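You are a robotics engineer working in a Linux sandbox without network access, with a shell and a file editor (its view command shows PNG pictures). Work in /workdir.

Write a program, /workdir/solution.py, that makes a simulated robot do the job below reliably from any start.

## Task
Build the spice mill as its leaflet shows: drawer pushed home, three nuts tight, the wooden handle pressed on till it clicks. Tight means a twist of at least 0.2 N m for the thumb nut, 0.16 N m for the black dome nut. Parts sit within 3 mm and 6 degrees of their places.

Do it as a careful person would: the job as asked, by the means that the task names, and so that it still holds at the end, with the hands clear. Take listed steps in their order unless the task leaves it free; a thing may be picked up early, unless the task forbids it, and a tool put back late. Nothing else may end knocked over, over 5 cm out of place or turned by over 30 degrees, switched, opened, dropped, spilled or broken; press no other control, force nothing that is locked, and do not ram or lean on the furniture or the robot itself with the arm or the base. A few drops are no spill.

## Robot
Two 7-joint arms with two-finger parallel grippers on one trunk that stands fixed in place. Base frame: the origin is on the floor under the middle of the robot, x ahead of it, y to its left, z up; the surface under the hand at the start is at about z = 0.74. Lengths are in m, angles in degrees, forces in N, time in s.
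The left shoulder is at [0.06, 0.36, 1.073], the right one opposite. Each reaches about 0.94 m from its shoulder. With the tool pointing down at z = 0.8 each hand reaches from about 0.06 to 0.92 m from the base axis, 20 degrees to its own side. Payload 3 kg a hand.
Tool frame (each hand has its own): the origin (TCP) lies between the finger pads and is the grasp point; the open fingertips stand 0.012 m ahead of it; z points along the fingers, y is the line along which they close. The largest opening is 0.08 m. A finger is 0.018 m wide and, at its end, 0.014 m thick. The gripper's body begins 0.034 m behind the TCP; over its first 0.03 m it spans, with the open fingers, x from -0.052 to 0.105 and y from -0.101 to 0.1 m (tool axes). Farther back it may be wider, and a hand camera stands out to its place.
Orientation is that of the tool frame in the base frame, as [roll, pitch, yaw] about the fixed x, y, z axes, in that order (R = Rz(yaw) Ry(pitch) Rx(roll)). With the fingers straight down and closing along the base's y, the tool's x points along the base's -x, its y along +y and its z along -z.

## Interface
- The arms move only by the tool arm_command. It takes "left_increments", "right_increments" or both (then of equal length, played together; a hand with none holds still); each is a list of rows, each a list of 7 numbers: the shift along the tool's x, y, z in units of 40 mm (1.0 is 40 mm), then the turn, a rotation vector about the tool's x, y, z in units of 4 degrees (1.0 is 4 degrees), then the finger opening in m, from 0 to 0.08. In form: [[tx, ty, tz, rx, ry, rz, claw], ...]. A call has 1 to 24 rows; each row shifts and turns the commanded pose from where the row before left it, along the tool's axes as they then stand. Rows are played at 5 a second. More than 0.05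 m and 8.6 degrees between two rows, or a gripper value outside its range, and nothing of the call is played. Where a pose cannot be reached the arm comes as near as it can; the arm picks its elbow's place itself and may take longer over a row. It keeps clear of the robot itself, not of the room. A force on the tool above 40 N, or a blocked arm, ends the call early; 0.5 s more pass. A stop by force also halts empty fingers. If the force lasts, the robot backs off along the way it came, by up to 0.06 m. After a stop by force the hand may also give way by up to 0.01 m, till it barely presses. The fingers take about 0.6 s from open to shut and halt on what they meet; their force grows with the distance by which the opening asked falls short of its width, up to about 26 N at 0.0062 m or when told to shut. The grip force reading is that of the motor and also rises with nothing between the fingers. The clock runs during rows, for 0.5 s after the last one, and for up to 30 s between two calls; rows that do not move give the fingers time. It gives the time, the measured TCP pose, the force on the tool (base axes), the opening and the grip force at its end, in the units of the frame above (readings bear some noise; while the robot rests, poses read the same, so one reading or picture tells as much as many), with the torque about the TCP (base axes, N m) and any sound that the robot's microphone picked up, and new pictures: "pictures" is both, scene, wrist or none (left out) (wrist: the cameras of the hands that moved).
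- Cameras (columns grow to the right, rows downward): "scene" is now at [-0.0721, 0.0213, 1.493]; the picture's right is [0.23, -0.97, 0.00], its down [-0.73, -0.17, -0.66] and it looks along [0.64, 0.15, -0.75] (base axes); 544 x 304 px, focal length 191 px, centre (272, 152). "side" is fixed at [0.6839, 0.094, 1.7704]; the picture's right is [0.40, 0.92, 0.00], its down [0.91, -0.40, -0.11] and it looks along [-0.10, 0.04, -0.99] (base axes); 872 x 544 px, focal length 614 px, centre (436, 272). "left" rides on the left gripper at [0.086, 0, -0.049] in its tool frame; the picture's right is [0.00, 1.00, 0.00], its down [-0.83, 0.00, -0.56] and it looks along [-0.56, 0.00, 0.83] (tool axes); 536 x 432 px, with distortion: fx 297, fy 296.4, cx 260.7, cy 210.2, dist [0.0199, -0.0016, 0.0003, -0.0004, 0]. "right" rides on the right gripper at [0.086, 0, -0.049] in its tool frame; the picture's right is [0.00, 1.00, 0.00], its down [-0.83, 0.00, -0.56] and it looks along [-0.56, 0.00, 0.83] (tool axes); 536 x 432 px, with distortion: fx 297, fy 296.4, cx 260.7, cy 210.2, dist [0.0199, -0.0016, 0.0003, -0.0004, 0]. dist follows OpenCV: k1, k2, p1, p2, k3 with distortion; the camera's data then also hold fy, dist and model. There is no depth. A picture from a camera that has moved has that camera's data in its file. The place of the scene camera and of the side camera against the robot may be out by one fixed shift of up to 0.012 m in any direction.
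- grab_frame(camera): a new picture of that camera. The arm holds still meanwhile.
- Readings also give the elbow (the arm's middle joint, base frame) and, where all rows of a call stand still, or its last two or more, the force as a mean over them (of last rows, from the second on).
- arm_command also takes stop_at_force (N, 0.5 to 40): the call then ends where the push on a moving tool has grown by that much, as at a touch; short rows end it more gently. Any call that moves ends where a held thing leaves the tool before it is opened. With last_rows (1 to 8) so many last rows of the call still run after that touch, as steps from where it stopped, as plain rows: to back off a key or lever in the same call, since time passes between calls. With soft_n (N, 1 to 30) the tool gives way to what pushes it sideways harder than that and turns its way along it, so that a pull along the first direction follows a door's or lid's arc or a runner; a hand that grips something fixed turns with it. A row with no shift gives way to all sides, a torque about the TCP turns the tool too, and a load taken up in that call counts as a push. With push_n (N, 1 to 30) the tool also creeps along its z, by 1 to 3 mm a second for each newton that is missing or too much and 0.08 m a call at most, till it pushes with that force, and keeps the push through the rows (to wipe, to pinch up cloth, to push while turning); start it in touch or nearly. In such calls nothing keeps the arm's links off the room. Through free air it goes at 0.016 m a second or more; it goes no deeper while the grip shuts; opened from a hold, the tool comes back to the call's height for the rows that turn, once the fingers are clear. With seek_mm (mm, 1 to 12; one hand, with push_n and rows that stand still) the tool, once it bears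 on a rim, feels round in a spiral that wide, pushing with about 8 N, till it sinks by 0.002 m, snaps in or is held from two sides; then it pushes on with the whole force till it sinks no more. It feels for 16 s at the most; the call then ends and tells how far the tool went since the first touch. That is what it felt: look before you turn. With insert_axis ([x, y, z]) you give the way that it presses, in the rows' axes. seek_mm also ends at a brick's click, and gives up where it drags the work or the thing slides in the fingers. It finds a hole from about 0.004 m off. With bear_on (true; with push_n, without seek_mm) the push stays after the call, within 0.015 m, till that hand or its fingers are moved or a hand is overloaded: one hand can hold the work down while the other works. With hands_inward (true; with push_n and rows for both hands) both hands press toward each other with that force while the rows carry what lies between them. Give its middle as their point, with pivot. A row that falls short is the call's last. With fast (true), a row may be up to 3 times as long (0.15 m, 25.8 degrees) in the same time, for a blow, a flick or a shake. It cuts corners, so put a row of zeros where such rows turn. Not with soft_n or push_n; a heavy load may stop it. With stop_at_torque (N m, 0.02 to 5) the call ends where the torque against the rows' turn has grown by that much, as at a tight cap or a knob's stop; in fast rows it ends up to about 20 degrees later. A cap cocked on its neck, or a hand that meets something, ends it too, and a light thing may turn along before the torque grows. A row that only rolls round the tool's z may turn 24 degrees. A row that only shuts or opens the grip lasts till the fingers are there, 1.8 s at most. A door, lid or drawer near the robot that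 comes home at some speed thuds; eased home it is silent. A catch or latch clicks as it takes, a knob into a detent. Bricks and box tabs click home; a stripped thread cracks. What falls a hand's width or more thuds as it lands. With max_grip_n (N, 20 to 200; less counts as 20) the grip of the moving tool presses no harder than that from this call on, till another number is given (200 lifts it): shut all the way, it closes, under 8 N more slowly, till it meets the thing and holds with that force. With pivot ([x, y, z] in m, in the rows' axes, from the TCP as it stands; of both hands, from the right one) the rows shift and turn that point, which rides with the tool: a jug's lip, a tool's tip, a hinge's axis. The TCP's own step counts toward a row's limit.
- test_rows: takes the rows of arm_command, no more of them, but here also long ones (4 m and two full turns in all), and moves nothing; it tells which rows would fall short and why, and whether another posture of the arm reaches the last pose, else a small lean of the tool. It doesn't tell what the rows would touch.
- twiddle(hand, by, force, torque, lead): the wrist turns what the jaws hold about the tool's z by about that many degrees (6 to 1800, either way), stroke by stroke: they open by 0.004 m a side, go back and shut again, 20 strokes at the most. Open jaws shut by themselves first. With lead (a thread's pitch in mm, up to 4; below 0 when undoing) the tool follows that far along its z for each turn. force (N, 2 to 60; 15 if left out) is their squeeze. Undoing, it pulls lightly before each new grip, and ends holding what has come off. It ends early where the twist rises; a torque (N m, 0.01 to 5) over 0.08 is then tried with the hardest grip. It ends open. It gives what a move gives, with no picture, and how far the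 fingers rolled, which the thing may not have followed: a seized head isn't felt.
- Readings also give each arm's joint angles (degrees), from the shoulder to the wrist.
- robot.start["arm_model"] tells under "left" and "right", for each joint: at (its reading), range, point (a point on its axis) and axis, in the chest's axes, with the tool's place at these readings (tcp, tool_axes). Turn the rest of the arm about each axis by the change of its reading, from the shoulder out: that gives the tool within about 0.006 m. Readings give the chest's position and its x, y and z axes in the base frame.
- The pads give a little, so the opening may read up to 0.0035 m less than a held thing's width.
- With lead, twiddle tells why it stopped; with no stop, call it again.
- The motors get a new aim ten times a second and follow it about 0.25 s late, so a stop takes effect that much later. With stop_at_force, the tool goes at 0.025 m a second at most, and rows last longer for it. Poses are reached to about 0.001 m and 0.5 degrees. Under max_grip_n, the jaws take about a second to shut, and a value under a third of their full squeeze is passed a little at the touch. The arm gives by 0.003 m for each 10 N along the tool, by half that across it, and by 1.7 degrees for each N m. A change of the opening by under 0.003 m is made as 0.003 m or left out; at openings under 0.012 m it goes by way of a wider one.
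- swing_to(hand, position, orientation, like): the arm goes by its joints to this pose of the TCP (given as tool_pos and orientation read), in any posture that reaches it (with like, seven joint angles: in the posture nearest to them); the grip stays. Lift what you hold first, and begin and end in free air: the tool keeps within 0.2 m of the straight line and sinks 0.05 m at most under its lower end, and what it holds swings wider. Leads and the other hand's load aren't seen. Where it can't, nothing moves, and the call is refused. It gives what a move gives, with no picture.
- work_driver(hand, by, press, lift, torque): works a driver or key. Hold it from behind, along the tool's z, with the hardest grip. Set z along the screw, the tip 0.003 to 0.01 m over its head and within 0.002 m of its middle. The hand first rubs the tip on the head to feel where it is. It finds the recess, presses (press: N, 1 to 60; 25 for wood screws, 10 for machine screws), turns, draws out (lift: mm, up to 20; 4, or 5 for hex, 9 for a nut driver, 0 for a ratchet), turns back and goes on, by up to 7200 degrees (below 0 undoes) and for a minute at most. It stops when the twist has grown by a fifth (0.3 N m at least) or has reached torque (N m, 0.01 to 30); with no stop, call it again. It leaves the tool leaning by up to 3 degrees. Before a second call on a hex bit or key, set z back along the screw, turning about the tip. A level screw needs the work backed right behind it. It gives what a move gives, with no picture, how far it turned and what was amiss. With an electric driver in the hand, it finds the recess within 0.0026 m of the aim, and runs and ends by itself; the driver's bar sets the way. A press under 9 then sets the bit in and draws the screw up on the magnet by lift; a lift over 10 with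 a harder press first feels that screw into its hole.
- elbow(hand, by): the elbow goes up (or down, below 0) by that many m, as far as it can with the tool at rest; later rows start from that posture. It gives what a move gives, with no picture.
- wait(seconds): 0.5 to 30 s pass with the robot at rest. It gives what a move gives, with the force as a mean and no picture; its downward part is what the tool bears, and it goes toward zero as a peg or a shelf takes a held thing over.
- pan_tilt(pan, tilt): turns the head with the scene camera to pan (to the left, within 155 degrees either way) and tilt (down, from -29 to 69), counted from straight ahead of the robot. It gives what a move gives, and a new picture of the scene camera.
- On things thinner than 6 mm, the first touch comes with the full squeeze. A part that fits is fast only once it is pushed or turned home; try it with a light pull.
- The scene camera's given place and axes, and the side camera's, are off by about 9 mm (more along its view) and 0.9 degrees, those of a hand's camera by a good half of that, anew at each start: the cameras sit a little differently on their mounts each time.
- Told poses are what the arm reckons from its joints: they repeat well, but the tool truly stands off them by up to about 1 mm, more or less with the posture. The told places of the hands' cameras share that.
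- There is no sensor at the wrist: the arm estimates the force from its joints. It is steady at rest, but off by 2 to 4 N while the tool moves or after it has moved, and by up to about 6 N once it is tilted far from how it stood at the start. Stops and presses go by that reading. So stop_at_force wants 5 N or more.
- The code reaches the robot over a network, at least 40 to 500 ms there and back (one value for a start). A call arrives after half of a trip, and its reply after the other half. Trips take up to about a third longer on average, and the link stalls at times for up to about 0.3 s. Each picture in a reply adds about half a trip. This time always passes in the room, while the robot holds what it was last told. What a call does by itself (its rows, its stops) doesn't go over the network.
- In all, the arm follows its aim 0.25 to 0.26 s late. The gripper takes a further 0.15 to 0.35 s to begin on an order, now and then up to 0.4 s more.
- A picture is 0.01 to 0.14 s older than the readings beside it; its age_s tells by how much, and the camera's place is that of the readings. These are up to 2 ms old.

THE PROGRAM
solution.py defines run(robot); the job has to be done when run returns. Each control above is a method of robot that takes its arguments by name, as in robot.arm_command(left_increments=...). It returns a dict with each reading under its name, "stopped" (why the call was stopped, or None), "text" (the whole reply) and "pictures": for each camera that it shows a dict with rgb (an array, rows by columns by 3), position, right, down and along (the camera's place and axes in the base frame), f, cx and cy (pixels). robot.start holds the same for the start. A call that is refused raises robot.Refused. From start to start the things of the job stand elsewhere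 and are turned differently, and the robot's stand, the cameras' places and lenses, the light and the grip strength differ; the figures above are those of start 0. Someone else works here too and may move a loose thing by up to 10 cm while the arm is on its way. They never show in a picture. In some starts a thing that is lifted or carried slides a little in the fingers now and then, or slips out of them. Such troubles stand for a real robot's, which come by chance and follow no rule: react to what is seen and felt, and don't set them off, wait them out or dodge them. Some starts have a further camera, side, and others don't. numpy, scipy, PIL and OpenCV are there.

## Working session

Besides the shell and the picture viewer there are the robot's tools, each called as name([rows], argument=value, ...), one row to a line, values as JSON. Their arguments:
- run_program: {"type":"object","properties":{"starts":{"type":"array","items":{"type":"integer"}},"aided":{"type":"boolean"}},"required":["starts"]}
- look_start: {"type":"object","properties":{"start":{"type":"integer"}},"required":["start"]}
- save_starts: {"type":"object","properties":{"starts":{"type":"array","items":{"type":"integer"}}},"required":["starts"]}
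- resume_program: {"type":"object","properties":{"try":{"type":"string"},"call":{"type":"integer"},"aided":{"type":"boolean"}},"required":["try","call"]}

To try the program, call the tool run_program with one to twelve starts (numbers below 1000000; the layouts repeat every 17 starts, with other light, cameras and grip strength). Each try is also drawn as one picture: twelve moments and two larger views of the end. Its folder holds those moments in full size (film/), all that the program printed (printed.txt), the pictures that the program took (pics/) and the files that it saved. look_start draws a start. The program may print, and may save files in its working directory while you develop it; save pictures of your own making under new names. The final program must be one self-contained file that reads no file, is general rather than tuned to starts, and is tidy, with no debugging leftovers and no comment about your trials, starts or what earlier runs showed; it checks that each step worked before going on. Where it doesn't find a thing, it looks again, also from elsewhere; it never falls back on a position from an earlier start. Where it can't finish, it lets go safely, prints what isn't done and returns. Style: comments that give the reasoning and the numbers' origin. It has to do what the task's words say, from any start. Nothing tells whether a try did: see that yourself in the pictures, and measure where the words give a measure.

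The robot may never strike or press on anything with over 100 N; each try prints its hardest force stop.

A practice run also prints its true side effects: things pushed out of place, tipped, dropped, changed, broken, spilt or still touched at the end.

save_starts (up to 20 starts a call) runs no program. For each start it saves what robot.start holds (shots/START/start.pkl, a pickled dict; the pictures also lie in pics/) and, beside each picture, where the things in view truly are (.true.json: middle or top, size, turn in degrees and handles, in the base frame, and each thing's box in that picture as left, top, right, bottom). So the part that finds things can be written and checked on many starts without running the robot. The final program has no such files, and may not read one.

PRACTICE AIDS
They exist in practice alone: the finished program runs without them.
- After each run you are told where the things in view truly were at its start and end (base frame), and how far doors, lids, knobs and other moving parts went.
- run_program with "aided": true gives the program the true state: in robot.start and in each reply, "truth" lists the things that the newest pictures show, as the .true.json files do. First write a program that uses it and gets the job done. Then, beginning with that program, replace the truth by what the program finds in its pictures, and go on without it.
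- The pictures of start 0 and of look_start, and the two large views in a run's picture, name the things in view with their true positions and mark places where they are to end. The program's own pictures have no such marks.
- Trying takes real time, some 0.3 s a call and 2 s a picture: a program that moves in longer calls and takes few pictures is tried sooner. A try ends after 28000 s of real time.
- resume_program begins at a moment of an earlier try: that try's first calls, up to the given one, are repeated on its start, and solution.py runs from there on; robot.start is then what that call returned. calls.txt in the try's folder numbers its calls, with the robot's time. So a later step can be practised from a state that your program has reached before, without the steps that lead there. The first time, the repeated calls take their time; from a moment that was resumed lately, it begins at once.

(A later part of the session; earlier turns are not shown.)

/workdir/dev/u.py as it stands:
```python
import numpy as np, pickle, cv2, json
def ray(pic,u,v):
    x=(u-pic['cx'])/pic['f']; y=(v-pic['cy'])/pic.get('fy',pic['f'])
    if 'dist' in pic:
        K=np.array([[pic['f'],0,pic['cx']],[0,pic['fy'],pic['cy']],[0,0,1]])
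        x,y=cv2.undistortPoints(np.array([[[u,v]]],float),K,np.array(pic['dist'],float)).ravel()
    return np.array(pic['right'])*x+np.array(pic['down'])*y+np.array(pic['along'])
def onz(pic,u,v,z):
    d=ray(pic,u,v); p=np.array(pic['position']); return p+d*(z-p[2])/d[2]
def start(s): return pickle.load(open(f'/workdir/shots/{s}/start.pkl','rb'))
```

run_program(starts=[4], aided=true)

```text
start 4: the program ran to its end; ended at 174 s after 102 calls; force stops 0; side effects: none; picture: runs/004_start4/film.png
truly, at the start (base frame, m): mill case middle [0.484, 0.02, 0.802], turned -120.0 degrees; mill drawer middle [0.44, -0.174, 0.758], turned -59.0 degrees; grinding ring middle [0.623, 0.046, 0.751], turned -143.0 degrees; mill spindle middle [0.445, 0.212, 0.792], turned -26.0 degrees; copper hopper middle [0.569, 0.223, 0.76], turned -116.0 degrees; bridge bar middle [0.616, -0.161, 0.758], turned -81.0 degrees; nylon washer middle [0.725, -0.115, 0.756], turned -81.0 degrees; steel collar middle [0.724, 0.455, 0.748], turned -14.0 degrees; red crank middle [0.784, -0.188, 0.751], turned -120.0 degrees; thumb nut middle [0.642, 0.329, 0.747], turned -89.0 degrees; thumb nut middle [0.75, 0.015, 0.747], turned -37.0 degrees; black dome nut middle [0.67, 0.402, 0.751], turned -59.0 degrees; wooden crank handle middle [0.702, 0.098, 0.753], turned 118.0 degrees; spindle holder middle [0.505, 0.35, 0.749], turned -90.0 degrees; brass post middle [0.5, -0.319, 0.787], turned -90.0 degrees; mill parts rest middle [0.67, -0.153, 0.747], turned -81.0 degrees
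truly, at the end (base frame, m): mill case middle [0.484, 0.02, 0.802], turned -120.0 degrees; mill drawer middle [0.44, -0.174, 0.758], turned -59.0 degrees; grinding ring middle [0.623, 0.046, 0.751], turned -143.0 degrees; mill spindle middle [0.445, 0.212, 0.792], turned -26.0 degrees; copper hopper middle [0.569, 0.223, 0.76], turned -116.0 degrees; bridge bar middle [0.616, -0.161, 0.758], turned -81.0 degrees; nylon washer middle [0.725, -0.115, 0.756], turned -81.0 degrees; steel collar middle [0.724, 0.455, 0.748], turned -14.0 degrees; red crank middle [0.784, -0.188, 0.751], turned -120.0 degrees; thumb nut middle [0.642, 0.329, 0.747], turned -89.0 degrees; thumb nut middle [0.75, 0.015, 0.747], turned -37.0 degrees; black dome nut middle [0.67, 0.402, 0.751], turned -59.0 degrees; wooden crank handle middle [0.702, 0.098, 0.753], turned 118.0 degrees; mill parts rest middle [0.67, -0.153, 0.747], turned -81.0 degrees; top ring middle [0.725, -0.4, 0.758], turned -90.0 degrees; ring rest middle [0.725, -0.4, 0.747], turned -90.0 degrees
7 0.212 0.845] [0.4171, 0.2122, 0.8447] None
sp_top [0.489 0.212 0.868] [0.4886, 0.2121, 0.8682] None
sp_45 [0.469 0.212 0.869] [0.4685, 0.2119, 0.8688] None
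stopped stopped in row 3 (left hand): the arm was blocked; the commanded pose is now the measured one
hop_side [0.556 0.236 0.817] [0.5557, 0.2239, 0.8487] stopped in row 3 (left hand): the arm was blocked; the commanded pose is now the measured one
hop_top [0.613 0.223 0.821] [0.6138, 0.2215, 0.8205] None
tn_top [0.686 0.329 0.773] [0.6858, 0.33, 0.7728] None
tn_side [0.658 0.329 0.789] [0.6581, 0.3277, 0.7892] None
dn_top [0.714 0.402 0.777] [0.7142, 0.4029, 0.7779] None
stopped stopped in row 4 (left hand): the arm was blocked; the commanded pose is now the measured one
stopped stopped in row 2 (left hand): the arm was blocked; the commanded pose is now the measured one
dn_side [0.686 0.402 0.793] [0.7049, 0.3983, 0.922] stopped in row 2 (left hand): the arm was blocked; the commanded pose is now the measured one
ring_top [0.667 0.046 0.777] [0.6673, 0.0451, 0.7767] None
ring_side [0.628 0.031 0.793] [0.6274, 0.0304, 0.7926] None
hd_top [0.746 0.098 0.779] [0.7201, 0.086, 0.9205] None
hd_side [0.716 0.09  0.795] [0.7156, 0.0905, 0.7948] None
hd_side2 [0.685 0.088 0.794] [0.6849, 0.0871, 0.7932] None
case_top [0.528 0.02  0.933] [0.5282, 0.0206, 0.9331] None
case_side [0.421 0.057 0.884] [0.4208, 0.0574, 0.8844] None
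stopped stopped in row 7 (left hand): the arm was blocked (forearm on something outside); the commanded pose is now the measured one
stopped stopped in row 2 (left hand): the arm was blocked (forearm on something outside); the commanded pose is now the measured one
case_end [0.525 0.091 0.889] [0.4689, 0.0461, 0.929] stopped in row 2 (left hand): the arm was blocked (forearm on something outside); the commanded pose is now the measured one
stopped stopped in row 3 (left hand): the arm was blocked; the commanded pose is now the measured one
case_end2 [ 0.443 -0.051  0.889] [0.4442, -0.0519, 0.8888] None
dr_top [ 0.484 -0.174  0.819] [0.4843, -0.1751, 0.8187] None
dr_side [ 0.433 -0.178  0.817] [0.4321, -0.1767, 0.8173] None
bar_top [ 0.66  -0.161  0.819] [0.6609, -0.161, 0.8189] None
bar_side [ 0.616 -0.161  0.812] [0.6152, -0.1614, 0.8114] None
wa_top [ 0.769 -0.115  0.782] [0.7268, -0.1287, 0.9252] None
wa_side [ 0.733 -0.101  0.798] [0.7334, -0.1011, 0.7977] None
cr_top [ 0.828 -0.188  0.782] [0.7796, -0.1441, 0.9287] None
cr_side [ 0.798 -0.196  0.793] [0.7984, -0.1952, 0.7934] None
```

```bash
cd /workdir; cat >> dev/u.py <<'E'
def montage(ims, path, cols=3, gain=1.0):
    h=max(i.shape[0] for i in ims); w=max(i.shape[1] for i in ims)
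    rows=(len(ims)+cols-1)//cols
    M=np.zeros((rows*h,cols*w,3),np.uint8)
    for k,i in enumerate(ims):
        if i.ndim==2: i=np.dstack([i]*3)
        M[(k//cols)*h:(k//cols)*h+i.shape[0],(k%cols)*w:(k%cols)*w+i.shape[1]]=np.clip(i*float(gain),0,255)
    cv2.imwrite(path,M[...,::-1])
def ld(p): return pickle.load(open(p,'rb'))
E
cd dev; python3 -c "
from u import *
def g(n,c=110,s=1.8):
    im=ld(f'../runs/004_start4/{n}.pkl')['pic']['rgb'][::-1,::-1]
    x=cv2.resize(im[222-c:222+c,275-c:275+c],(400,400),interpolation=cv2.INTER_CUBIC).copy(); cv2.putText(x,n,(5,20),0,.6,(255,255,255),1); return x
montage([g('sp_side',150),g('sp_top',60),g('sp_45',170),g('hop_side',150),g('hop_top',130),g('tn_top',60),g('tn_side',60),g('dn_top',60),g('ring_top',80),g('ring_side',100),g('hd_side',80),g('hd_side2',80),g('wa_side',100),g('cr_side',200),g('bar_top',180),g('bar_side',210)],'../pics/a.png',4,1.5)
montage([g(n,205) for n in ['case_top','case_side','case_end','case_end2','dr_top','dr_side']],'../pics/b.png',3,1.7)
"; head -c 1500 ../runs/004_start4/printed.txt
```

```text
sp_side [0.417 0.212 0.845] [0.4171, 0.2122, 0.8447] None
sp_top [0.489 0.212 0.868] [0.4886, 0.2121, 0.8682] None
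sp_45 [0.469 0.212 0.869] [0.4685, 0.2119, 0.8688] None
stopped stopped in row 3 (left hand): the arm was blocked; the commanded pose is now the measured one
hop_side [0.556 0.236 0.817] [0.5557, 0.2239, 0.8487] stopped in row 3 (left hand): the arm was blocked; the commanded pose is now the measured one
hop_top [0.613 0.223 0.821] [0.6138, 0.2215, 0.8205] None
tn_top [0.686 0.329 0.773] [0.6858, 0.33, 0.7728] None
tn_side [0.658 0.329 0.789] [0.6581, 0.3277, 0.7892] None
dn_top [0.714 0.402 0.777] [0.7142, 0.4029, 0.7779] None
stopped stopped in row 4 (left hand): the arm was blocked; the commanded pose is now the measured one
stopped stopped in row 2 (left hand): the arm was blocked; the commanded pose is now the measured one
dn_side [0.686 0.402 0.793] [0.7049, 0.3983, 0.922] stopped in row 2 (left hand): the arm was blocked; the commanded pose is now the measured one
ring_top [0.667 0.046 0.777] [0.6673, 0.0451, 0.7767] None
ring_side [0.628 0.031 0.793] [0.6274, 0.0304, 0.7926] None
hd_top [0.746 0.098 0.779] [0.7201, 0.086, 0.9205] None
hd_side [0.716 0.09  0.795] [0.7156, 0.0905, 0.7948] None
hd_side2 [0.685 0.088 0.794] [0.6849, 0.0871, 0.7932] None
case_top [0.528 0.02  0.933] [0.5282, 0.0206, 0.9331] None
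case_side [0.421 0.057 0.884] [0.4208, 0.0574, 0.8844] None
stopped stopped in row 7 (left hand): the arm was blocked (forearm on something outside); 
```

View /workdir/pics/a.png

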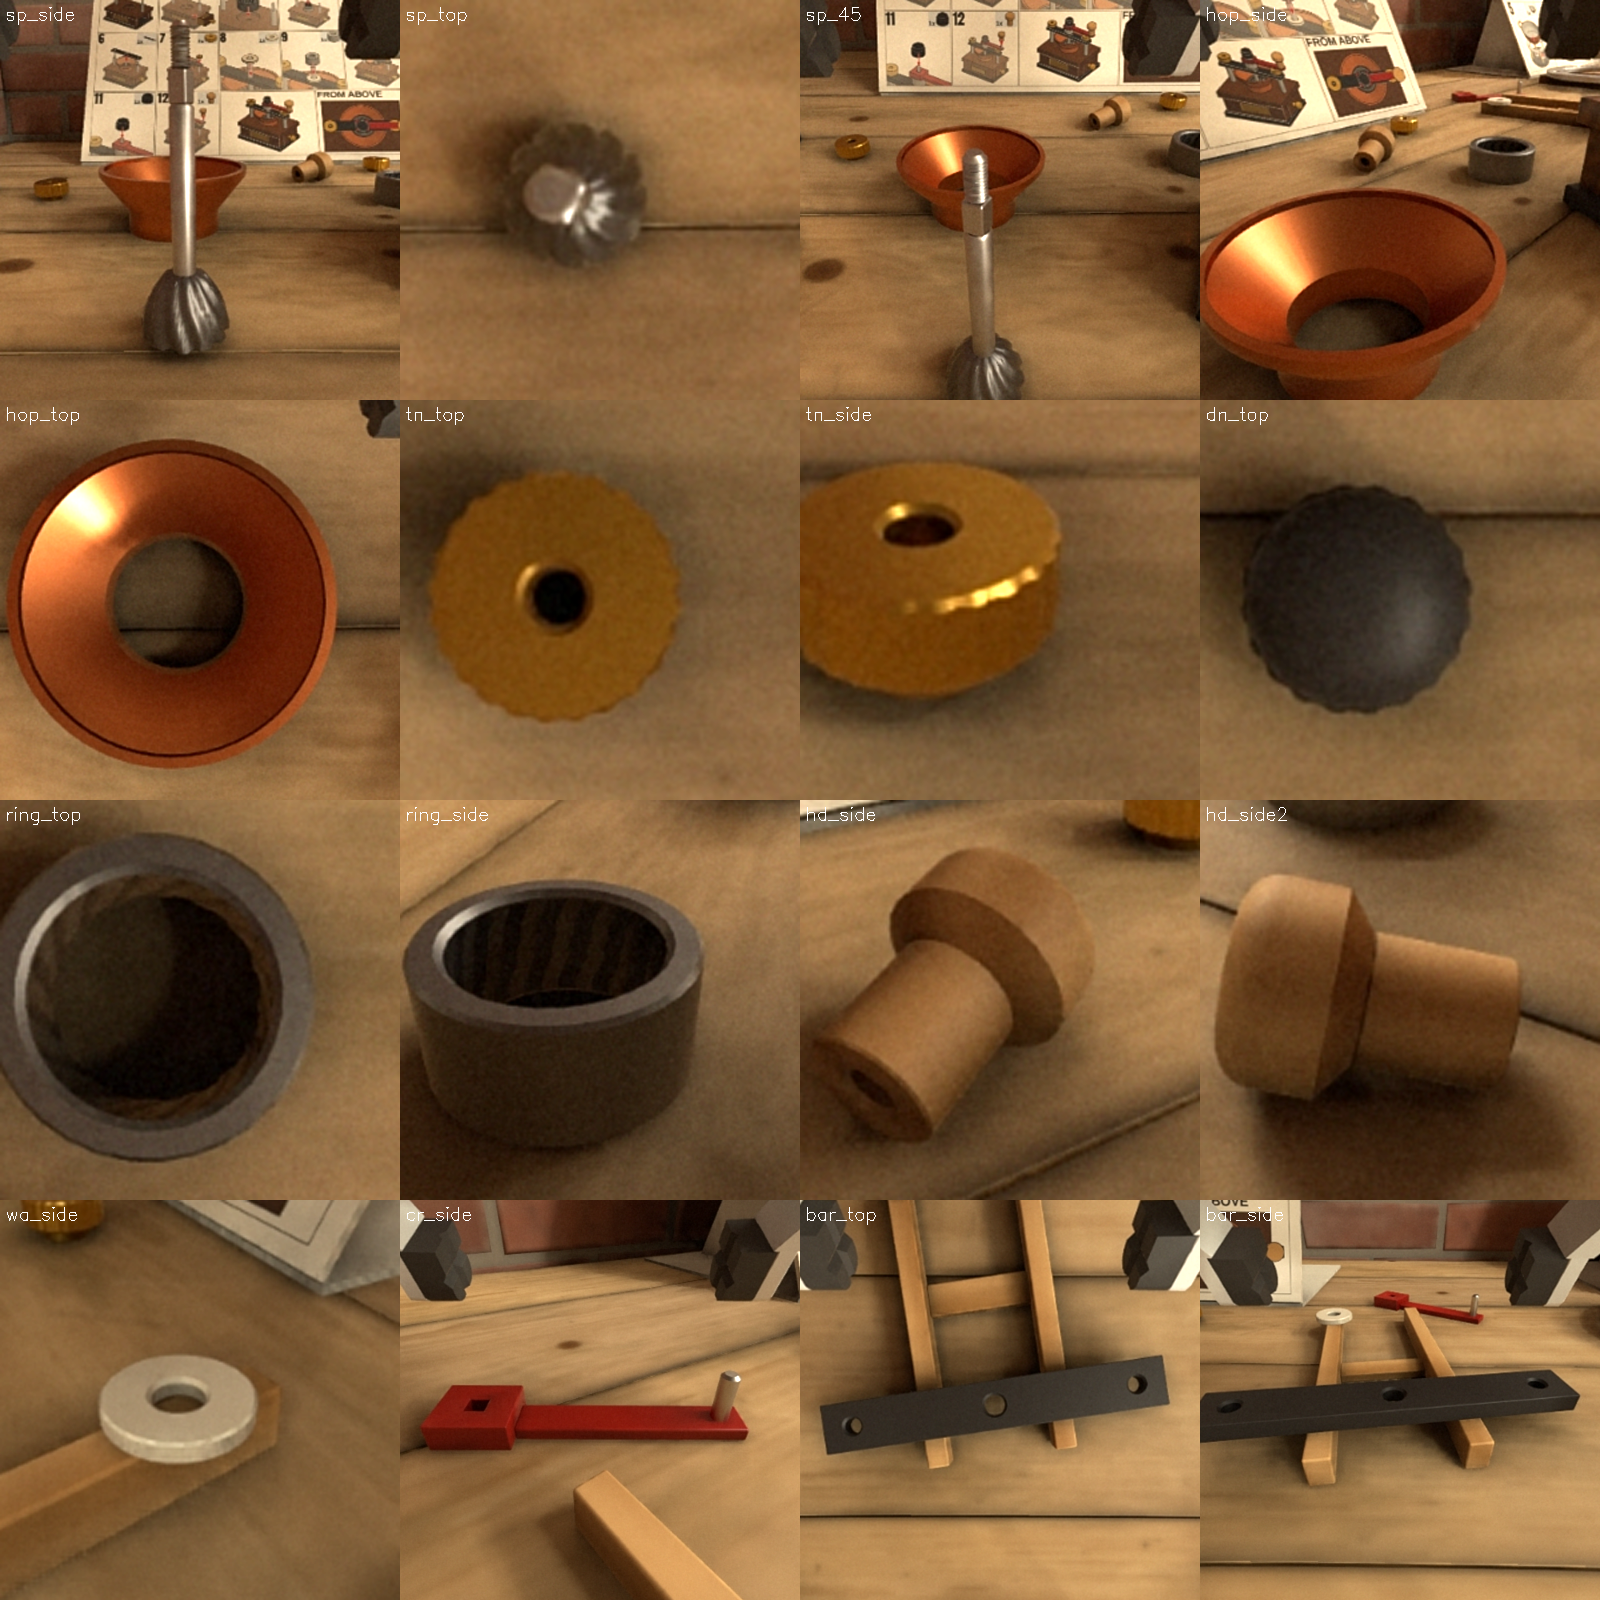

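View /workdir/pics/b.png

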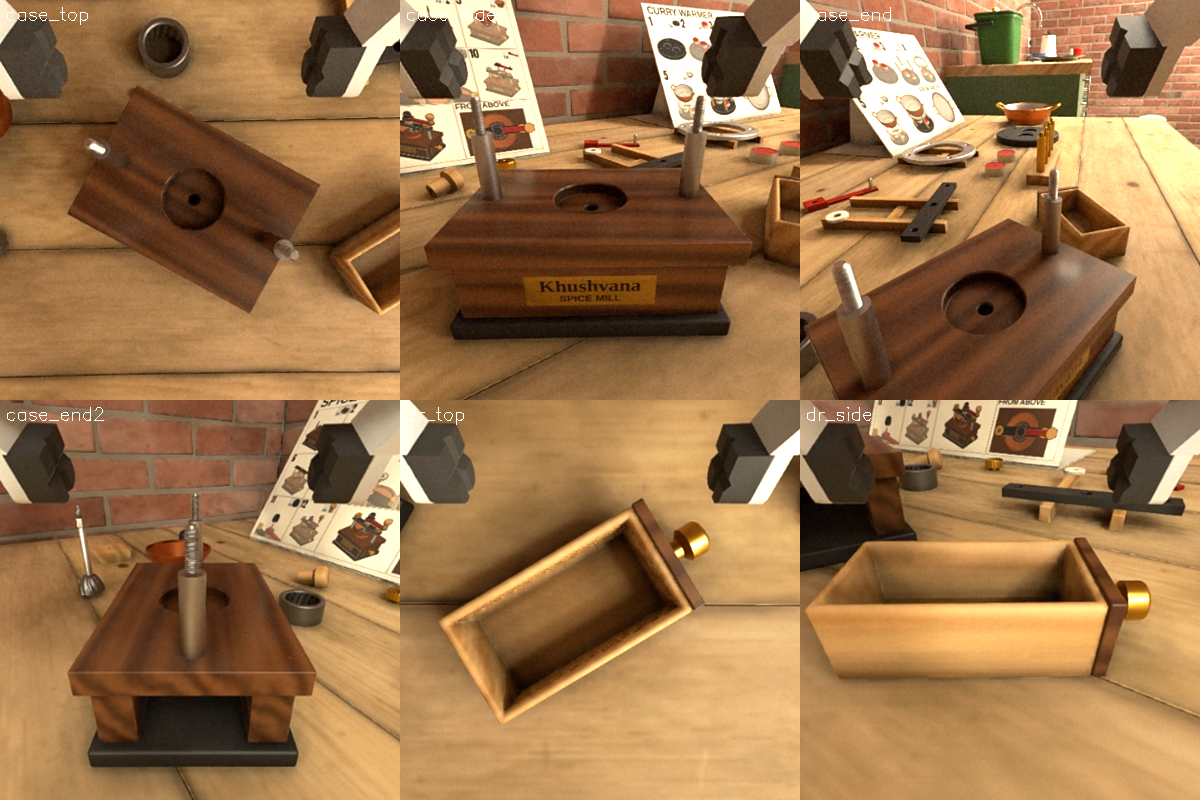

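```bash
cd /workdir/dev; cat >> u.py <<'E'
def truth(s): return json.load(open(f'/workdir/shots/{s}/pics/000_side.true.json'))['things']
def offset(s):
    b=[t for t in truth(s) if t['name']=='brass post']; b=max(b,key=lambda t:t['centre'][1])
    return np.array(b['centre'][:2])-[0.5,-0.319]
E
cat > plot.py <<'E'
from u import *
ims=[]
for s in range(17):
    im=np.full((330,400,3),255,np.uint8); S=420
    def P(p): return (int((0.62-p[1])*S),int((1.02-p[0])*S))
    o=offset(s)
    cv2.line(im,P([0,0.53+o[1]]),P([1.2,0.53+o[1]]),(200,80,60),2)
    cv2.line(im,P([0.837+o[0],-0.085+o[1]]),P([0.837+o[0],0.33+o[1]]),(0,0,0),2)
    for y in (.36,-.36): cv2.circle(im,P([.06,y]),int(.8*S),(200,200,255),1)
    for t in truth(s):
        c=np.array(t['centre'][:2]); a=np.radians(t['yaw']); u=np.array([np.cos(a),np.sin(a)]); v=np.array([-u[1],u[0]])
        def box(x0,x1,w,col): cv2.polylines(im,[np.array([P(c+u*x+v*y) for x,y in((x0,-w),(x1,-w),(x1,w),(x0,w))])],True,col,1)
        sx,sy=t['size'][:2]; n=t['name']
        col={'red crank':(255,0,0),'thumb nut':(220,170,0),'copper hopper':(220,100,0),'mill spindle':(0,0,255),'wooden crank handle':(200,0,200),'mill parts rest':(150,150,150),'spindle holder':(150,150,150)}.get(n,(0,0,0))
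        if abs(sx-sy)<.003 and n!='spindle holder': cv2.circle(im,P(c),int(sx/2*S),col,1 if n!='black dome nut' else -1)
        else: box(-sx/2,sx/2,sy/2,col)
        if n=='mill case': box(.078,.078+.135,.03,(0,200,0))
        if n=='mill drawer': cv2.circle(im,P(c+u*.06),3,(220,170,0),-1)
    cv2.putText(im,str(s),(360,20),0,.7,(0,0,0),2); ims.append(im)
montage(ims,'../pics/a.png',4)
E
python3 plot.py
```

```text
(no output)
```

View /workdir/pics/a.png

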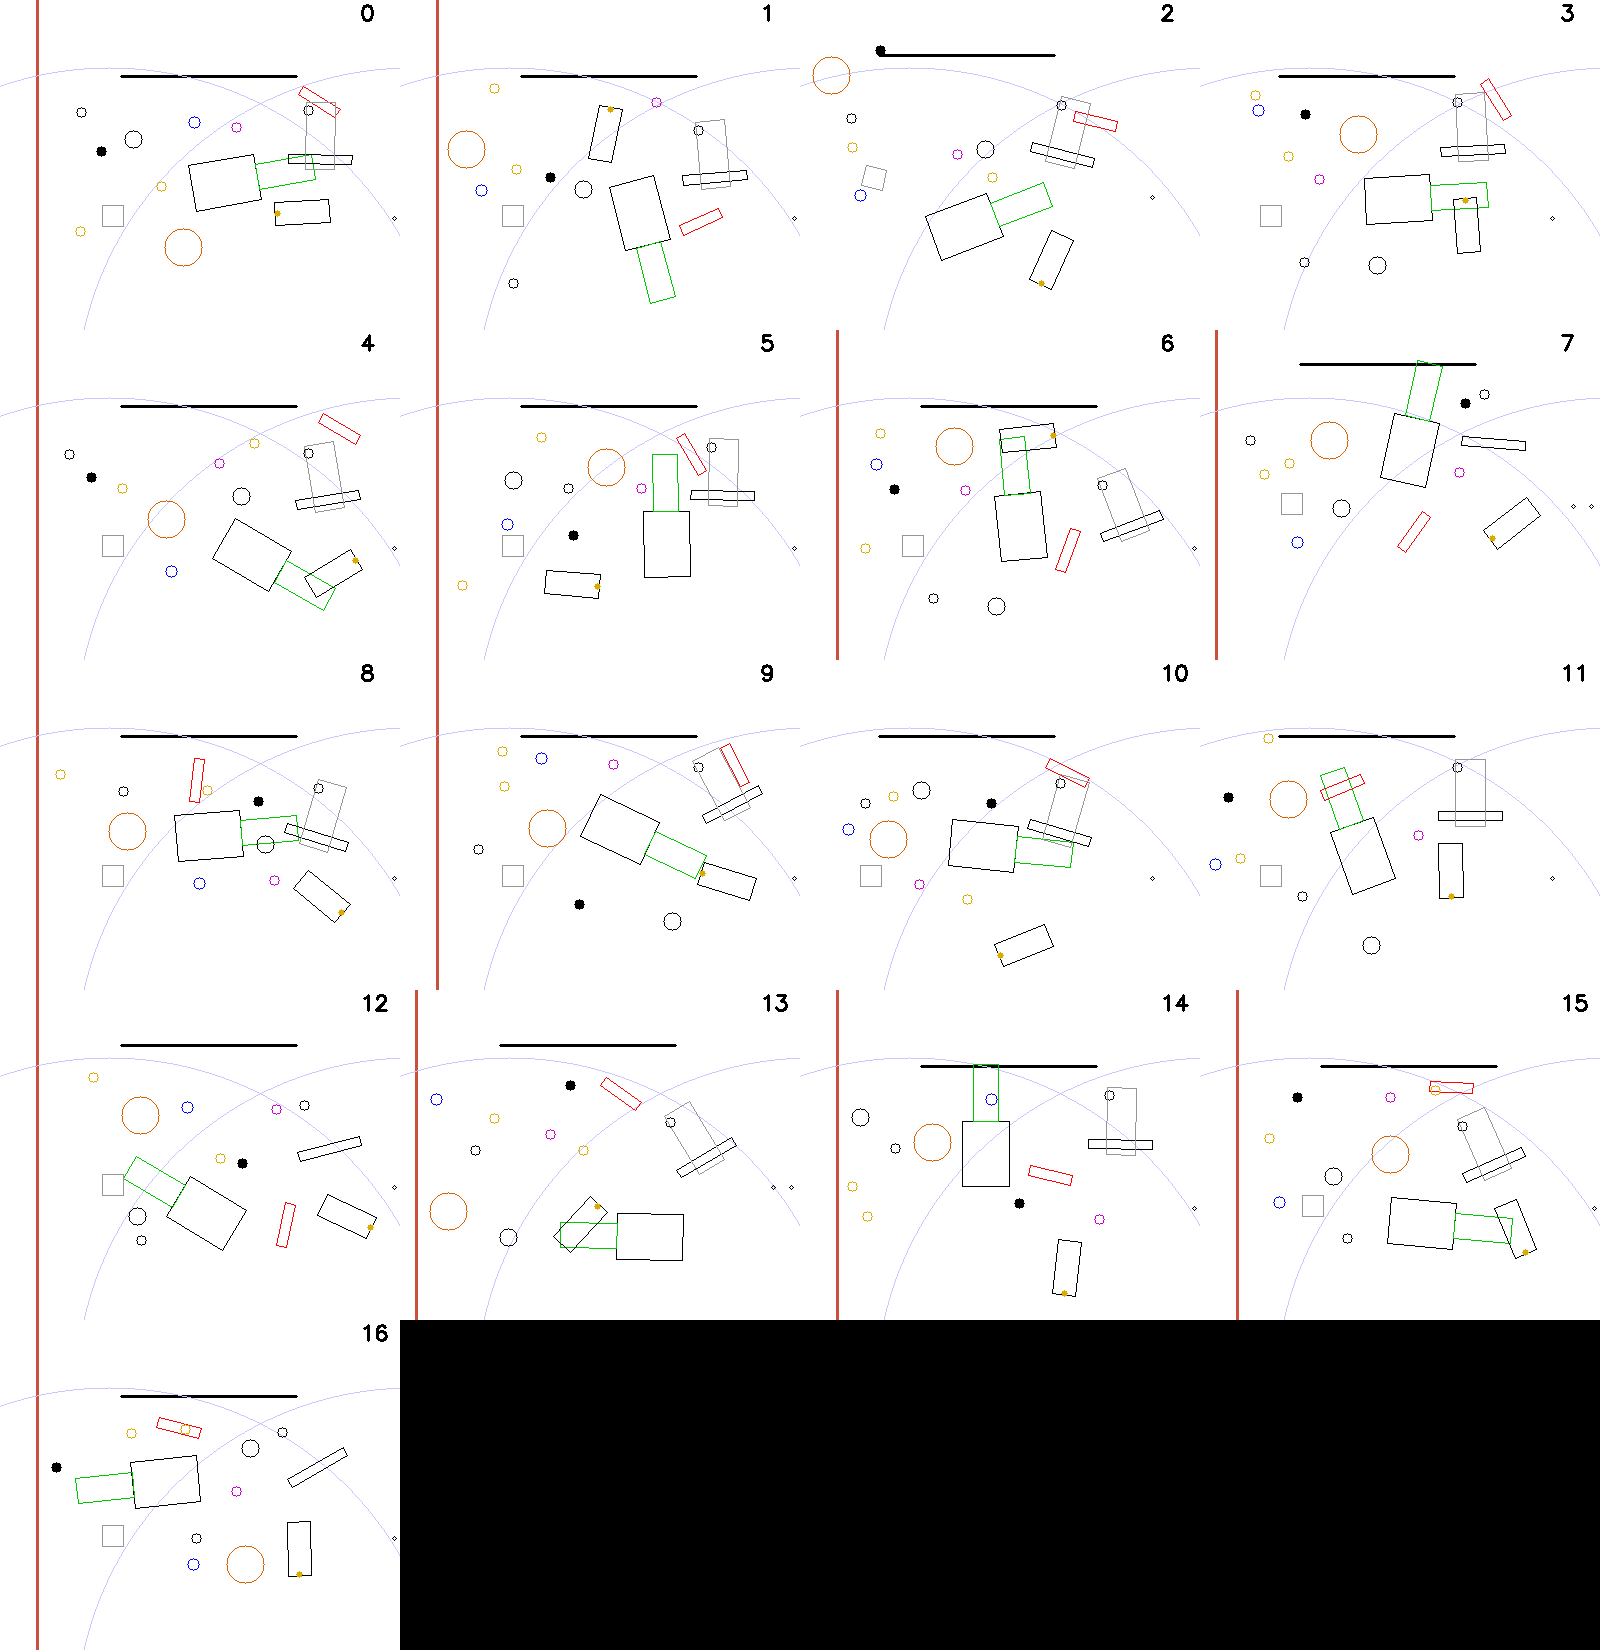

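```bash
cd /workdir/dev
cat > k.py <<'E'
from u import *
from scipy.spatial.transform import Rotation as Rot
import glob,os
np.set_printoptions(precision=4,suppress=True,linewidth=160)
S=start(4)
def fk(h,q):
    m=S['arm_model'][h]; R=np.eye(3); t=np.zeros(3); P=[]
    for i in range(7):
        a=np.array(m['axis'][i]); p=np.array(m['point'][i]); P.append(R@p+t+[0,0,1.073])
        Q=Rot.from_rotvec(a/np.linalg.norm(a)*np.radians(q[i]-m['at'][i])).as_matrix()
        t=R@(p-Q@p)+t; R=R@Q
    return R@m['tcp']+t+[0,0,1.073], R@np.array(m['tool_axes']).T,np.array(P)
for f in sorted(glob.glob('../runs/004_start4/*.pkl'),key=os.path.getmtime):
    L=ld(f)['last']; n=os.path.basename(f)[:-4]
    h='right' if n[:2] in('dr','ba','wa','cr') or n=='case_end2' else 'left'
    p,R,P=fk(h,L[h+'_joint angles'])
    dR=Rot.from_matrix(R.T@Rot.from_euler('xyz',L[h+'_orientation'],degrees=True).as_matrix()).as_rotvec()
    print(n.ljust(10),L[h+'_joint angles'],L[h+'_elbow'],np.round((p-L[h+'_tool_pos'])*1000,1),np.round(np.degrees(dR),1))
for h in('left','right'):
  print(fk(h,[0,0,0,0,0,0,0]))
E
python3 k.py
```

```text
sp_side    [-48.3, -64.2, 111.8, 157.6, 139.3, 24.5, -55.2] [-0.0809, 0.087, 1.183] [ 0.1 -0.1  0.1] [ 0.1  0.  -0. ]
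sp_top     [-106.5, -41.5, 117.5, 118.2, 39.1, 84.7, -13.6] [0.198, 0.1522, 1.2839] [0.3 0.1 0.1] [ 0.  -0.  -0.1]
sp_45      [-74.9, -23.0, 112.1, 152.6, 76.8, 7.7, -33.8] [0.094, 0.193, 1.3521] [ 0.3 -0.3  0.3] [-0.   0.1 -0.1]
hop_side   [-40.9, 30.4, 59.8, 143.9, 49.8, -10.8, -87.5] [0.2539, 0.4341, 1.3251] [ 0.2 -0.5  0. ] [-0.  0. -0.]
hop_top    [-9.3, 46.5, 25.9, 90.7, -10.3, 79.9, 19.5] [0.3431, 0.37, 1.236] [ 0.3 -0.3  0.5] [-0.   0.1  0. ]
tn_top     [-11.3, 62.1, 21.3, 67.1, -16.3, 88.3, 10.4] [0.3751, 0.3931, 1.1529] [ 0.5 -0.4  0.8] [ 0.1  0.1 -0.1]
tn_side    [-4.1, 34.3, 1.7, 125.2, -38.0, -0.5, 35.0] [0.306, 0.375, 1.2879] [0.6 0.4 0.3] [-0.1  0.   0. ]
dn_top     [-12.6, 69.1, 18.4, 51.6, -17.5, 95.6, 3.6] [0.381, 0.405, 1.1119] [0.4 0.5 0.7] [-0.1  0.   0.1]
dn_side    [-24.0, 37.3, 26.4, 88.7, -17.2, 72.8, 6.4] [0.304, 0.4282, 1.2788] [-0.3 -0.1  0.4] [-0.1  0.   0. ]
ring_top   [14.2, 79.7, 26.4, 34.3, -11.3, 99.5, 27.9] [0.3651, 0.245, 1.0571] [ 0.1  0.2 -0.3] [ 0.  -0.1  0. ]
ring_side  [-9.5, 48.7, 36.5, 110.9, -33.3, 17.2, -25.0] [0.3449, 0.3579, 1.2321] [-0.2  0.3 -0.4] [-0.  -0.   0.1]
hd_top     [14.1, 73.6, 26.2, 22.2, -15.1, 109.2, 11.2] [0.3648, 0.2459, 1.091] [-0.3 -0.3 -0.8] [-0.  -0.1  0. ]
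hd_side    [1.2, 47.7, 19.9, 101.5, -35.1, 14.8, 15.1] [0.3449, 0.3259, 1.228] [-0.1  0.5  0.1] [ 0.1 -0.   0. ]
hd_side2   [-16.4, 66.1, 51.5, 81.4, -38.5, 64.6, -110.8] [0.3752, 0.3851, 1.1538] [0.1 0.2 0.5] [ 0.1  0.  -0. ]
case_top   [0.9, 37.4, 36.3, 93.0, -1.8, 84.3, 36.9] [0.3039, 0.3071, 1.284] [-0.2  0.8 -0.7] [ 0.  -0.1  0.1]
case_side  [-79.1, -18.2, 112.3, 155.9, -41.5, -18.8, 52.1] [0.111, 0.2191, 1.363] [ 0.   0.2 -0.2] [ 0. -0.  0.]
case_end   [-49.5, 28.4, 75.9, 147.0, -35.1, 6.9, -20.8] [0.2299, 0.436, 1.3411] [-0.5  0.  -0.5] [-0.1 -0.  -0. ]
case_end2  [83.8, 10.2, -38.5, 142.8, 97.5, 13.0, -107.0] [0.124, -0.2468, 1.372] [-0.7  0.3  0.1] [ 0.1 -0.   0. ]
dr_top     [58.9, 36.0, -40.9, 117.5, 33.1, 74.0, -4.0] [0.228, -0.1859, 1.2922] [0.2 0.3 0.3] [0.1 0.  0. ]
dr_side    [123.6, -37.0, -115.5, 150.3, -109.8, 22.9, 74.7] [0.2429, -0.5012, 1.3039] [-0.2  0.5  0.4] [ 0.  -0.   0.1]
bar_top    [163.3, -70.5, -125.4, 67.6, -35.9, 95.5, 34.7] [0.3799, -0.3859, 1.1331] [-0.2 -0.1  0.1] [ 0. -0. -0.]
bar_side   [146.5, -45.4, -128.7, 121.6, -88.5, 34.2, 81.3] [0.3139, -0.45, 1.2579] [0.3 0.1 0.5] [0.  0.1 0.1]
wa_top     [163.9, -82.5, -91.5, 55.6, -70.5, 107.4, 41.9] [0.3839, -0.3681, 1.1121] [-0.4  0.5 -0. ] [-0.1 -0.1  0. ]
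wa_side    [144.6, -85.8, -107.7, 90.8, -83.3, 51.5, -7.0] [0.364, -0.48, 1.0709] [0.2 0.  0.1] [-0.1  0.  -0. ]
cr_top     [163.5, -82.4, -92.3, 52.6, -74.4, 97.8, 6.2] [0.3839, -0.3699, 1.1109] [ 0.1 -0.3  0.5] [-0.1  0.  -0. ]
cr_side    [150.0, -84.2, -107.8, 80.2, -103.1, 70.6, 84.6] [0.3739, -0.4512, 1.0799] [-0.2  0.6  0.1] [-0. -0.  0.]
(array([-0.028 ,  0.36  ,  1.9799]), array([[ 1.    , -0.0003,  0.0001],
       [ 0.0003,  1.    , -0.    ],
       [-0.0001,  0.    ,  1.    ]]), array([[ 0.06  ,  0.36  ,  1.073 ],
       [ 0.06  ,  0.36  ,  1.073 ],
       [ 0.0601,  0.36  ,  1.389 ],
       [ 0.1425,  0.36  ,  1.389 ],
       [ 0.06  ,  0.36  ,  1.7729],
       [ 0.06  ,  0.36  ,  1.7729],
       [-0.028 ,  0.3599,  1.8799]]))
(array([-0.028, -0.36 ,  1.98 ]), array([[ 1.    , -0.0001, -0.    ],
       [ 0.0001,  1.    ,  0.0001],
       [ 0.    , -0.0001,  1.    ]]), array([[ 0.06  , -0.36  ,  1.073 ],
       [ 0.06  , -0.36  ,  1.073 ],
       [ 0.06  , -0.36  ,  1.389 ],
       [ 0.1425, -0.36  ,  1.389 ],
       [ 0.06  , -0.36  ,  1.773 ],
       [ 0.06  , -0.36  ,  1.773 ],
       [-0.028 , -0.36  ,  1.88  ]]))
```

```bash
mkdir -p /workdir/src; cd /workdir/src; cat > b_geom.py <<'E'
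# ---------------------------------------------------------------------------
# Poses are 4 x 4 matrices; lengths are in m and angles in degrees.
# ---------------------------------------------------------------------------

def turn(axis, angle):
    """Rotation about the axis 0, 1 or 2; an array of angles gives a stack."""
    a = np.radians(angle)
    i, j = (axis + 1) % 3, (axis + 2) % 3
    T = np.tile(np.eye(4), np.shape(a) + (1, 1))
    T[..., i, i] = T[..., j, j] = np.cos(a)
    T[..., j, i] = np.sin(a)
    T[..., i, j] = -np.sin(a)
    return T


def rx(angle):
    return turn(0, angle)


def ry(angle):
    return turn(1, angle)


def rz(angle):
    return turn(2, angle)


def shift(x=0.0, y=0.0, z=0.0):
    T = np.eye(4)
    T[:3, 3] = x, y, z
    return T


def pose(position, rotation):
    T = shift(*position)
    T[:3, :3] = rotation
    return T


def twist(v):
    """The pose of a shift v[:3] with a rotation vector v[3:] (radians)."""
    return pose(v[:3], Rotation.from_rotvec(v[3:]).as_matrix())


def apply(T, points):
    return points @ np.swapaxes(T[..., :3, :3], -1, -2) + T[..., None, :3, 3]


def rotvec(T):
    return Rotation.from_matrix(T[:3, :3]).as_rotvec()


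def angle_of(T):
    return np.degrees(norm(rotvec(T)))


def yaw_of(T):
    return np.degrees(np.arctan2(T[1, 0], T[0, 0]))


def tilt_of(T):
    return np.degrees(np.arccos(np.clip(T[2, 2], -1, 1)))


def wrap(angle, period=360):
    return (angle + period / 2) % period - period / 2


def unit(v):
    return v / np.maximum(norm(v, axis=-1, keepdims=True), 1e-12)


def between(A, B, share):
    """The pose part of the way from A to B, straight and turning evenly."""
    T = A @ twist(np.r_[0, 0, 0, share * rotvec(inv(A) @ B)])
    T[:3, 3] = A[:3, 3] + share * (B[:3, 3] - A[:3, 3])
    return T


DOWN = ry(180)   # fingers down, closing along y, camera on the robot's side
E
cat > ../dev/kin0.py <<'E'
SIGN = {'left': np.array([-1,1,-1,1,-1,1,-1.]), 'right': np.ones(7)}
SH = {'left': np.array([.06,.36,1.073]), 'right': np.array([.06,-.36,1.073])}
RANGE = np.array([[-164,164],[-99,99],[-164,164],[6,174],[-164,164],[-33,179],[-209,119.]])
UPPER=np.array([.0825,0,.316]); FORE=np.array([-.0825,0,.384])
def frames(h,q):
    q=np.asarray(q)*SIGN[h]
    f2=shift(*SH[h])@rz(q[...,0])@ry(q[...,1])
    f3=f2@rz(q[...,2])@shift(*UPPER)
    f4=f3@ry(q[...,3])
    f5=f4@shift(*FORE)@rz(q[...,4])
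    f6=f5@ry(q[...,5])@shift(-.088)
    return f2,f3,f4,f5,f6,f6@rz(q[...,6])@shift(z=.207)
def postures(h,T,step=3):
    sg=SIGN[h]
    q7=np.arange(RANGE[6,0],RANGE[6,1],step)*sg[6]
    F=T@shift(z=-.207)@rz(-q7)@shift(.088)
    v=F[:,:3,3]-SH[h]; w=np.einsum('nji,nj->ni',F[:,:3,:3],v)
    a,b=norm(UPPER),norm(FORE)
    with np.errstate(invalid='ignore'):
        q4=np.degrees(np.arccos(((v*v).sum(1)-a*a-b*b)/(2*a*b))+np.arctan2(UPPER[0],UPPER[2])-np.arctan2(FORE[0],FORE[2]))
        u=ry(-q4)[:,:3,:3]@UPPER+FORE
        half=np.degrees(np.arccos(u[:,2]/np.hypot(w[:,0],w[:,2])))
    out=[]
    for s in (1,-1):
        q6=np.degrees(np.arctan2(-w[:,0],w[:,2]))+s*half
        m=np.einsum('nij,nj->ni',ry(q6)[:,:3,:3],w)
        q5=180-np.degrees(np.arctan2(m[:,1],m[:,0]))
        R=F@ry(-q6)@rz(-q5)@ry(-q4)
        for t in (1,-1):
            q=np.stack([np.degrees(np.arctan2(t*R[:,1,2],t*R[:,0,2])),t*np.degrees(np.arccos(np.clip(R[:,2,2],-1,1))),np.degrees(np.arctan2(t*R[:,2,1],-t*R[:,2,0])),q4,q5,q6,q7],1)*sg
            mid=RANGE.mean(1); out.append(mid+wrap(q-mid))
    q=np.concatenate(out)
    return q[((q>RANGE[:,0]+3)&(q<RANGE[:,1]-3)).all(1)]
def best(h,T):
    q=postures(h,T)
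    if not len(q): return None
    f=frames(h,q); c=(q[:,2]/40)**2+(q[:,4]/90)**2+(q[:,0]/80)**2
    if h=='left': c+=np.maximum(0,f[1][:,1,3]-.36)*200
    return q[np.argmin(c)]
class B2:
    def __init__(s,robot): s.r=robot; s.last=robot.start; s.claw={'left':.08,'right':.08}
    def T(s,h): return pose(s.last[h+'_tool_pos'],Rotation.from_euler('xyz',s.last[h+'_orientation'],degrees=True).as_matrix())
    def swing(s,h,T):
        q=best(h,T); t0=s.last['t']
        s.last=s.r.swing_to(hand=h,position=list(T[:3,3]),orientation=list(Rotation.from_matrix(T[:3,:3]).as_euler('xyz',degrees=True)),like=list(q))
        E=inv(T)@s.T(h)
        print('swing',h,np.round(q),np.round(np.array(s.last[h+'_joint angles'])-q),np.round(E[:3,3]*1e3,1),round(angle_of(E),2),round(s.last['t']-t0,1),s.last['stopped'])
    def line(s,h,T,claw=None,step=.02,ang=6,hold=0,**kw):
        A=s.T(h); n=int(max(1,np.ceil(norm(T[:3,3]-A[:3,3])/step),np.ceil(angle_of(inv(A)@T)/ang)))
        if claw is not None: s.claw[h]=claw
        P=[between(A,T,i/n) for i in range(n+1)]+[T]*hold
        rows=[list((inv(a)@b)[:3,3]/.04)+list(np.degrees(rotvec(inv(a)@b))/4)+[s.claw[h]] for a,b in zip(P,P[1:])]
        for i in range(0,len(rows),24):
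            s.last=s.r.arm_command(**{h+'_increments':rows[i:i+24]},**kw)
            if s.last['stopped']: break
        E=inv(T)@s.T(h); L=s.last
        print('line',h,L[h+'_joint angles'],np.round(E[:3,3]*1e3,1),round(angle_of(E),2),L[h+'_contact_force'],L[h+'_ft_torque'],L[h+'_gripper_width'],L[h+'_finger_force'],L['stopped'])
        return L
    def grip(s,h,w,**kw):
        s.claw[h]=w; s.last=L=s.r.arm_command(**{h+'_increments':[[0]*6+[w]]},**kw)
        print('grip',w,L[h+'_gripper_width'],L[h+'_finger_force'],L[h+'_contact_force'],L['stopped'])
    def shot(s,cam,name):
        r=s.r.grab_frame(camera=cam); pic=r['pictures'][cam]
        pickle.dump(dict(pic=pic,truth=r.get('truth'),last={k:v for k,v in s.last.items() if k!='pictures'}),open(f'{name}.pkl','wb'))
        return r
def viewT(target,dist,zen,az):
    R=rz(az)@ry(-(zen-34.1))@DOWN
    return pose(np.array(target)-R[:3,:3]@(np.array([-.5605,0,.828])*dist+[.086,0,-.049]),R[:3,:3])
def tp(T,name,k=0):
    t=[t for t in T if t['name']==name][k]; return shift(*t['centre'][:2],.74)@rz(t['yaw'])
E
cat > ../dev/head0.py <<'E'
import numpy as np, cv2, pickle
from numpy.linalg import inv, norm
from scipy.spatial.transform import Rotation
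np.set_printoptions(suppress=True, linewidth=200)
E
cd ../dev; cat > t2.py <<'E'
def run(robot):
    b=B2(robot); TR=robot.start['truth']
    # calibration views
    for h,c in (('left',[.56,.2,.74]),('right',[.56,-.08,.74])):
        for i,(dx,dy,d,zen,az) in enumerate([(0,0,.36,10,0),(0.05,0.05,.34,20,-60 if h=='left' else 60),(0,-.03,.30,30,-20),(-.05,0,.25,5,-100 if h=='left' else 100),(0.08,0,.28,34,25),(-.05,0,.3,15,170)]):
            T=viewT(np.array(c)+[dx,dy,0],d,zen,az)
            if best(h,T) is None: print('none',h,i); continue
            b.swing(h,T); b.shot(h,f'cal_{h}{i}')
        if h=='left':
            sp=tp(TR,'mill spindle')[:3,3]
            T=viewT(sp+[0,0,.03],.15,88,0); b.swing(h,shift(z=.12)@T); b.line(h,T); b.shot(h,'sp_low'); b.line(h,shift(z=.12)@T)
            b.swing('left',shift(.45,.33,1.05)@DOWN)
    b.swing('right',shift(.45,-.12,1.0)@DOWN)
    T=viewT([.45,-.12,1.05],.30,80,-70); 
    b.swing('left',T); b.shot('left','grip_a')
    b.swing('right',shift(.45,-.12,1.0)@rz(100)@DOWN); b.shot('left','grip_b')
    b.grip('right',.02);  b.shot('left','grip_c')
    b.swing('right',shift(.45,-.12,1.0)@rz(20)@DOWN); b.shot('left','grip_d')
    print(b.last['text'])
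E
cat head0.py ../src/b_geom.py kin0.py t2.py > ../solution.py; cd ..; python3 -c "
from solution import *
T=shift(.5,.2,.9)@rz(30)@ry(20)@DOWN
for h in SIGN:
    q=postures(h,T); print(len(q),np.abs(frames(h,q)[-1]-T).max(),best(h,T))
print(frames('left',[-48.3, -64.2, 111.8, 157.6, 139.3, 24.5, -55.2])[-1], frames('right',[144.6, -85.8, -107.7, 90.8, -83.3, 51.5, -7.0])[-1])
print(best('left',viewT([.445,.212,.77],.15,88,0)),viewT([.445,.212,.77],.15,88,0)[:3,3],best('left',viewT([.45,-.12,1.05],.30,80,-70)))
"
```

```text
61 9.43689570931383e-16 [ 10.03170574   9.27778749   5.70787705 132.84181641  16.6310576   53.32132008  34.        ]
26 1.2903459218263894e-15 [43.98623214 55.92990638 10.90504499 55.65393234 -1.77313583 87.6418175  22.        ]
[[-0.75319537  0.00029476  0.65779682  0.41726414]
 [ 0.00001961  0.99999991 -0.00042565  0.21200134]
 [-0.65779688 -0.0003077  -0.75319531  0.84478843]
 [ 0.          0.          0.          1.        ]] [[-0.46860324 -0.86485452  0.18010461  0.73362203]
 [-0.80812037  0.50202119  0.30808471 -0.1010573 ]
 [-0.35686478 -0.00117671 -0.93415531  0.79781621]
 [ 0.          0.          0.          1.        ]]
[  12.20099351    6.78397435   20.26773961  166.0332992  -142.82145899   48.98317533 -188.        ] [0.38537336 0.212      0.81586295] [  1.21350822 -44.82726819  32.271094   154.898776    74.82141211  49.11017828 -83.        ]
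```

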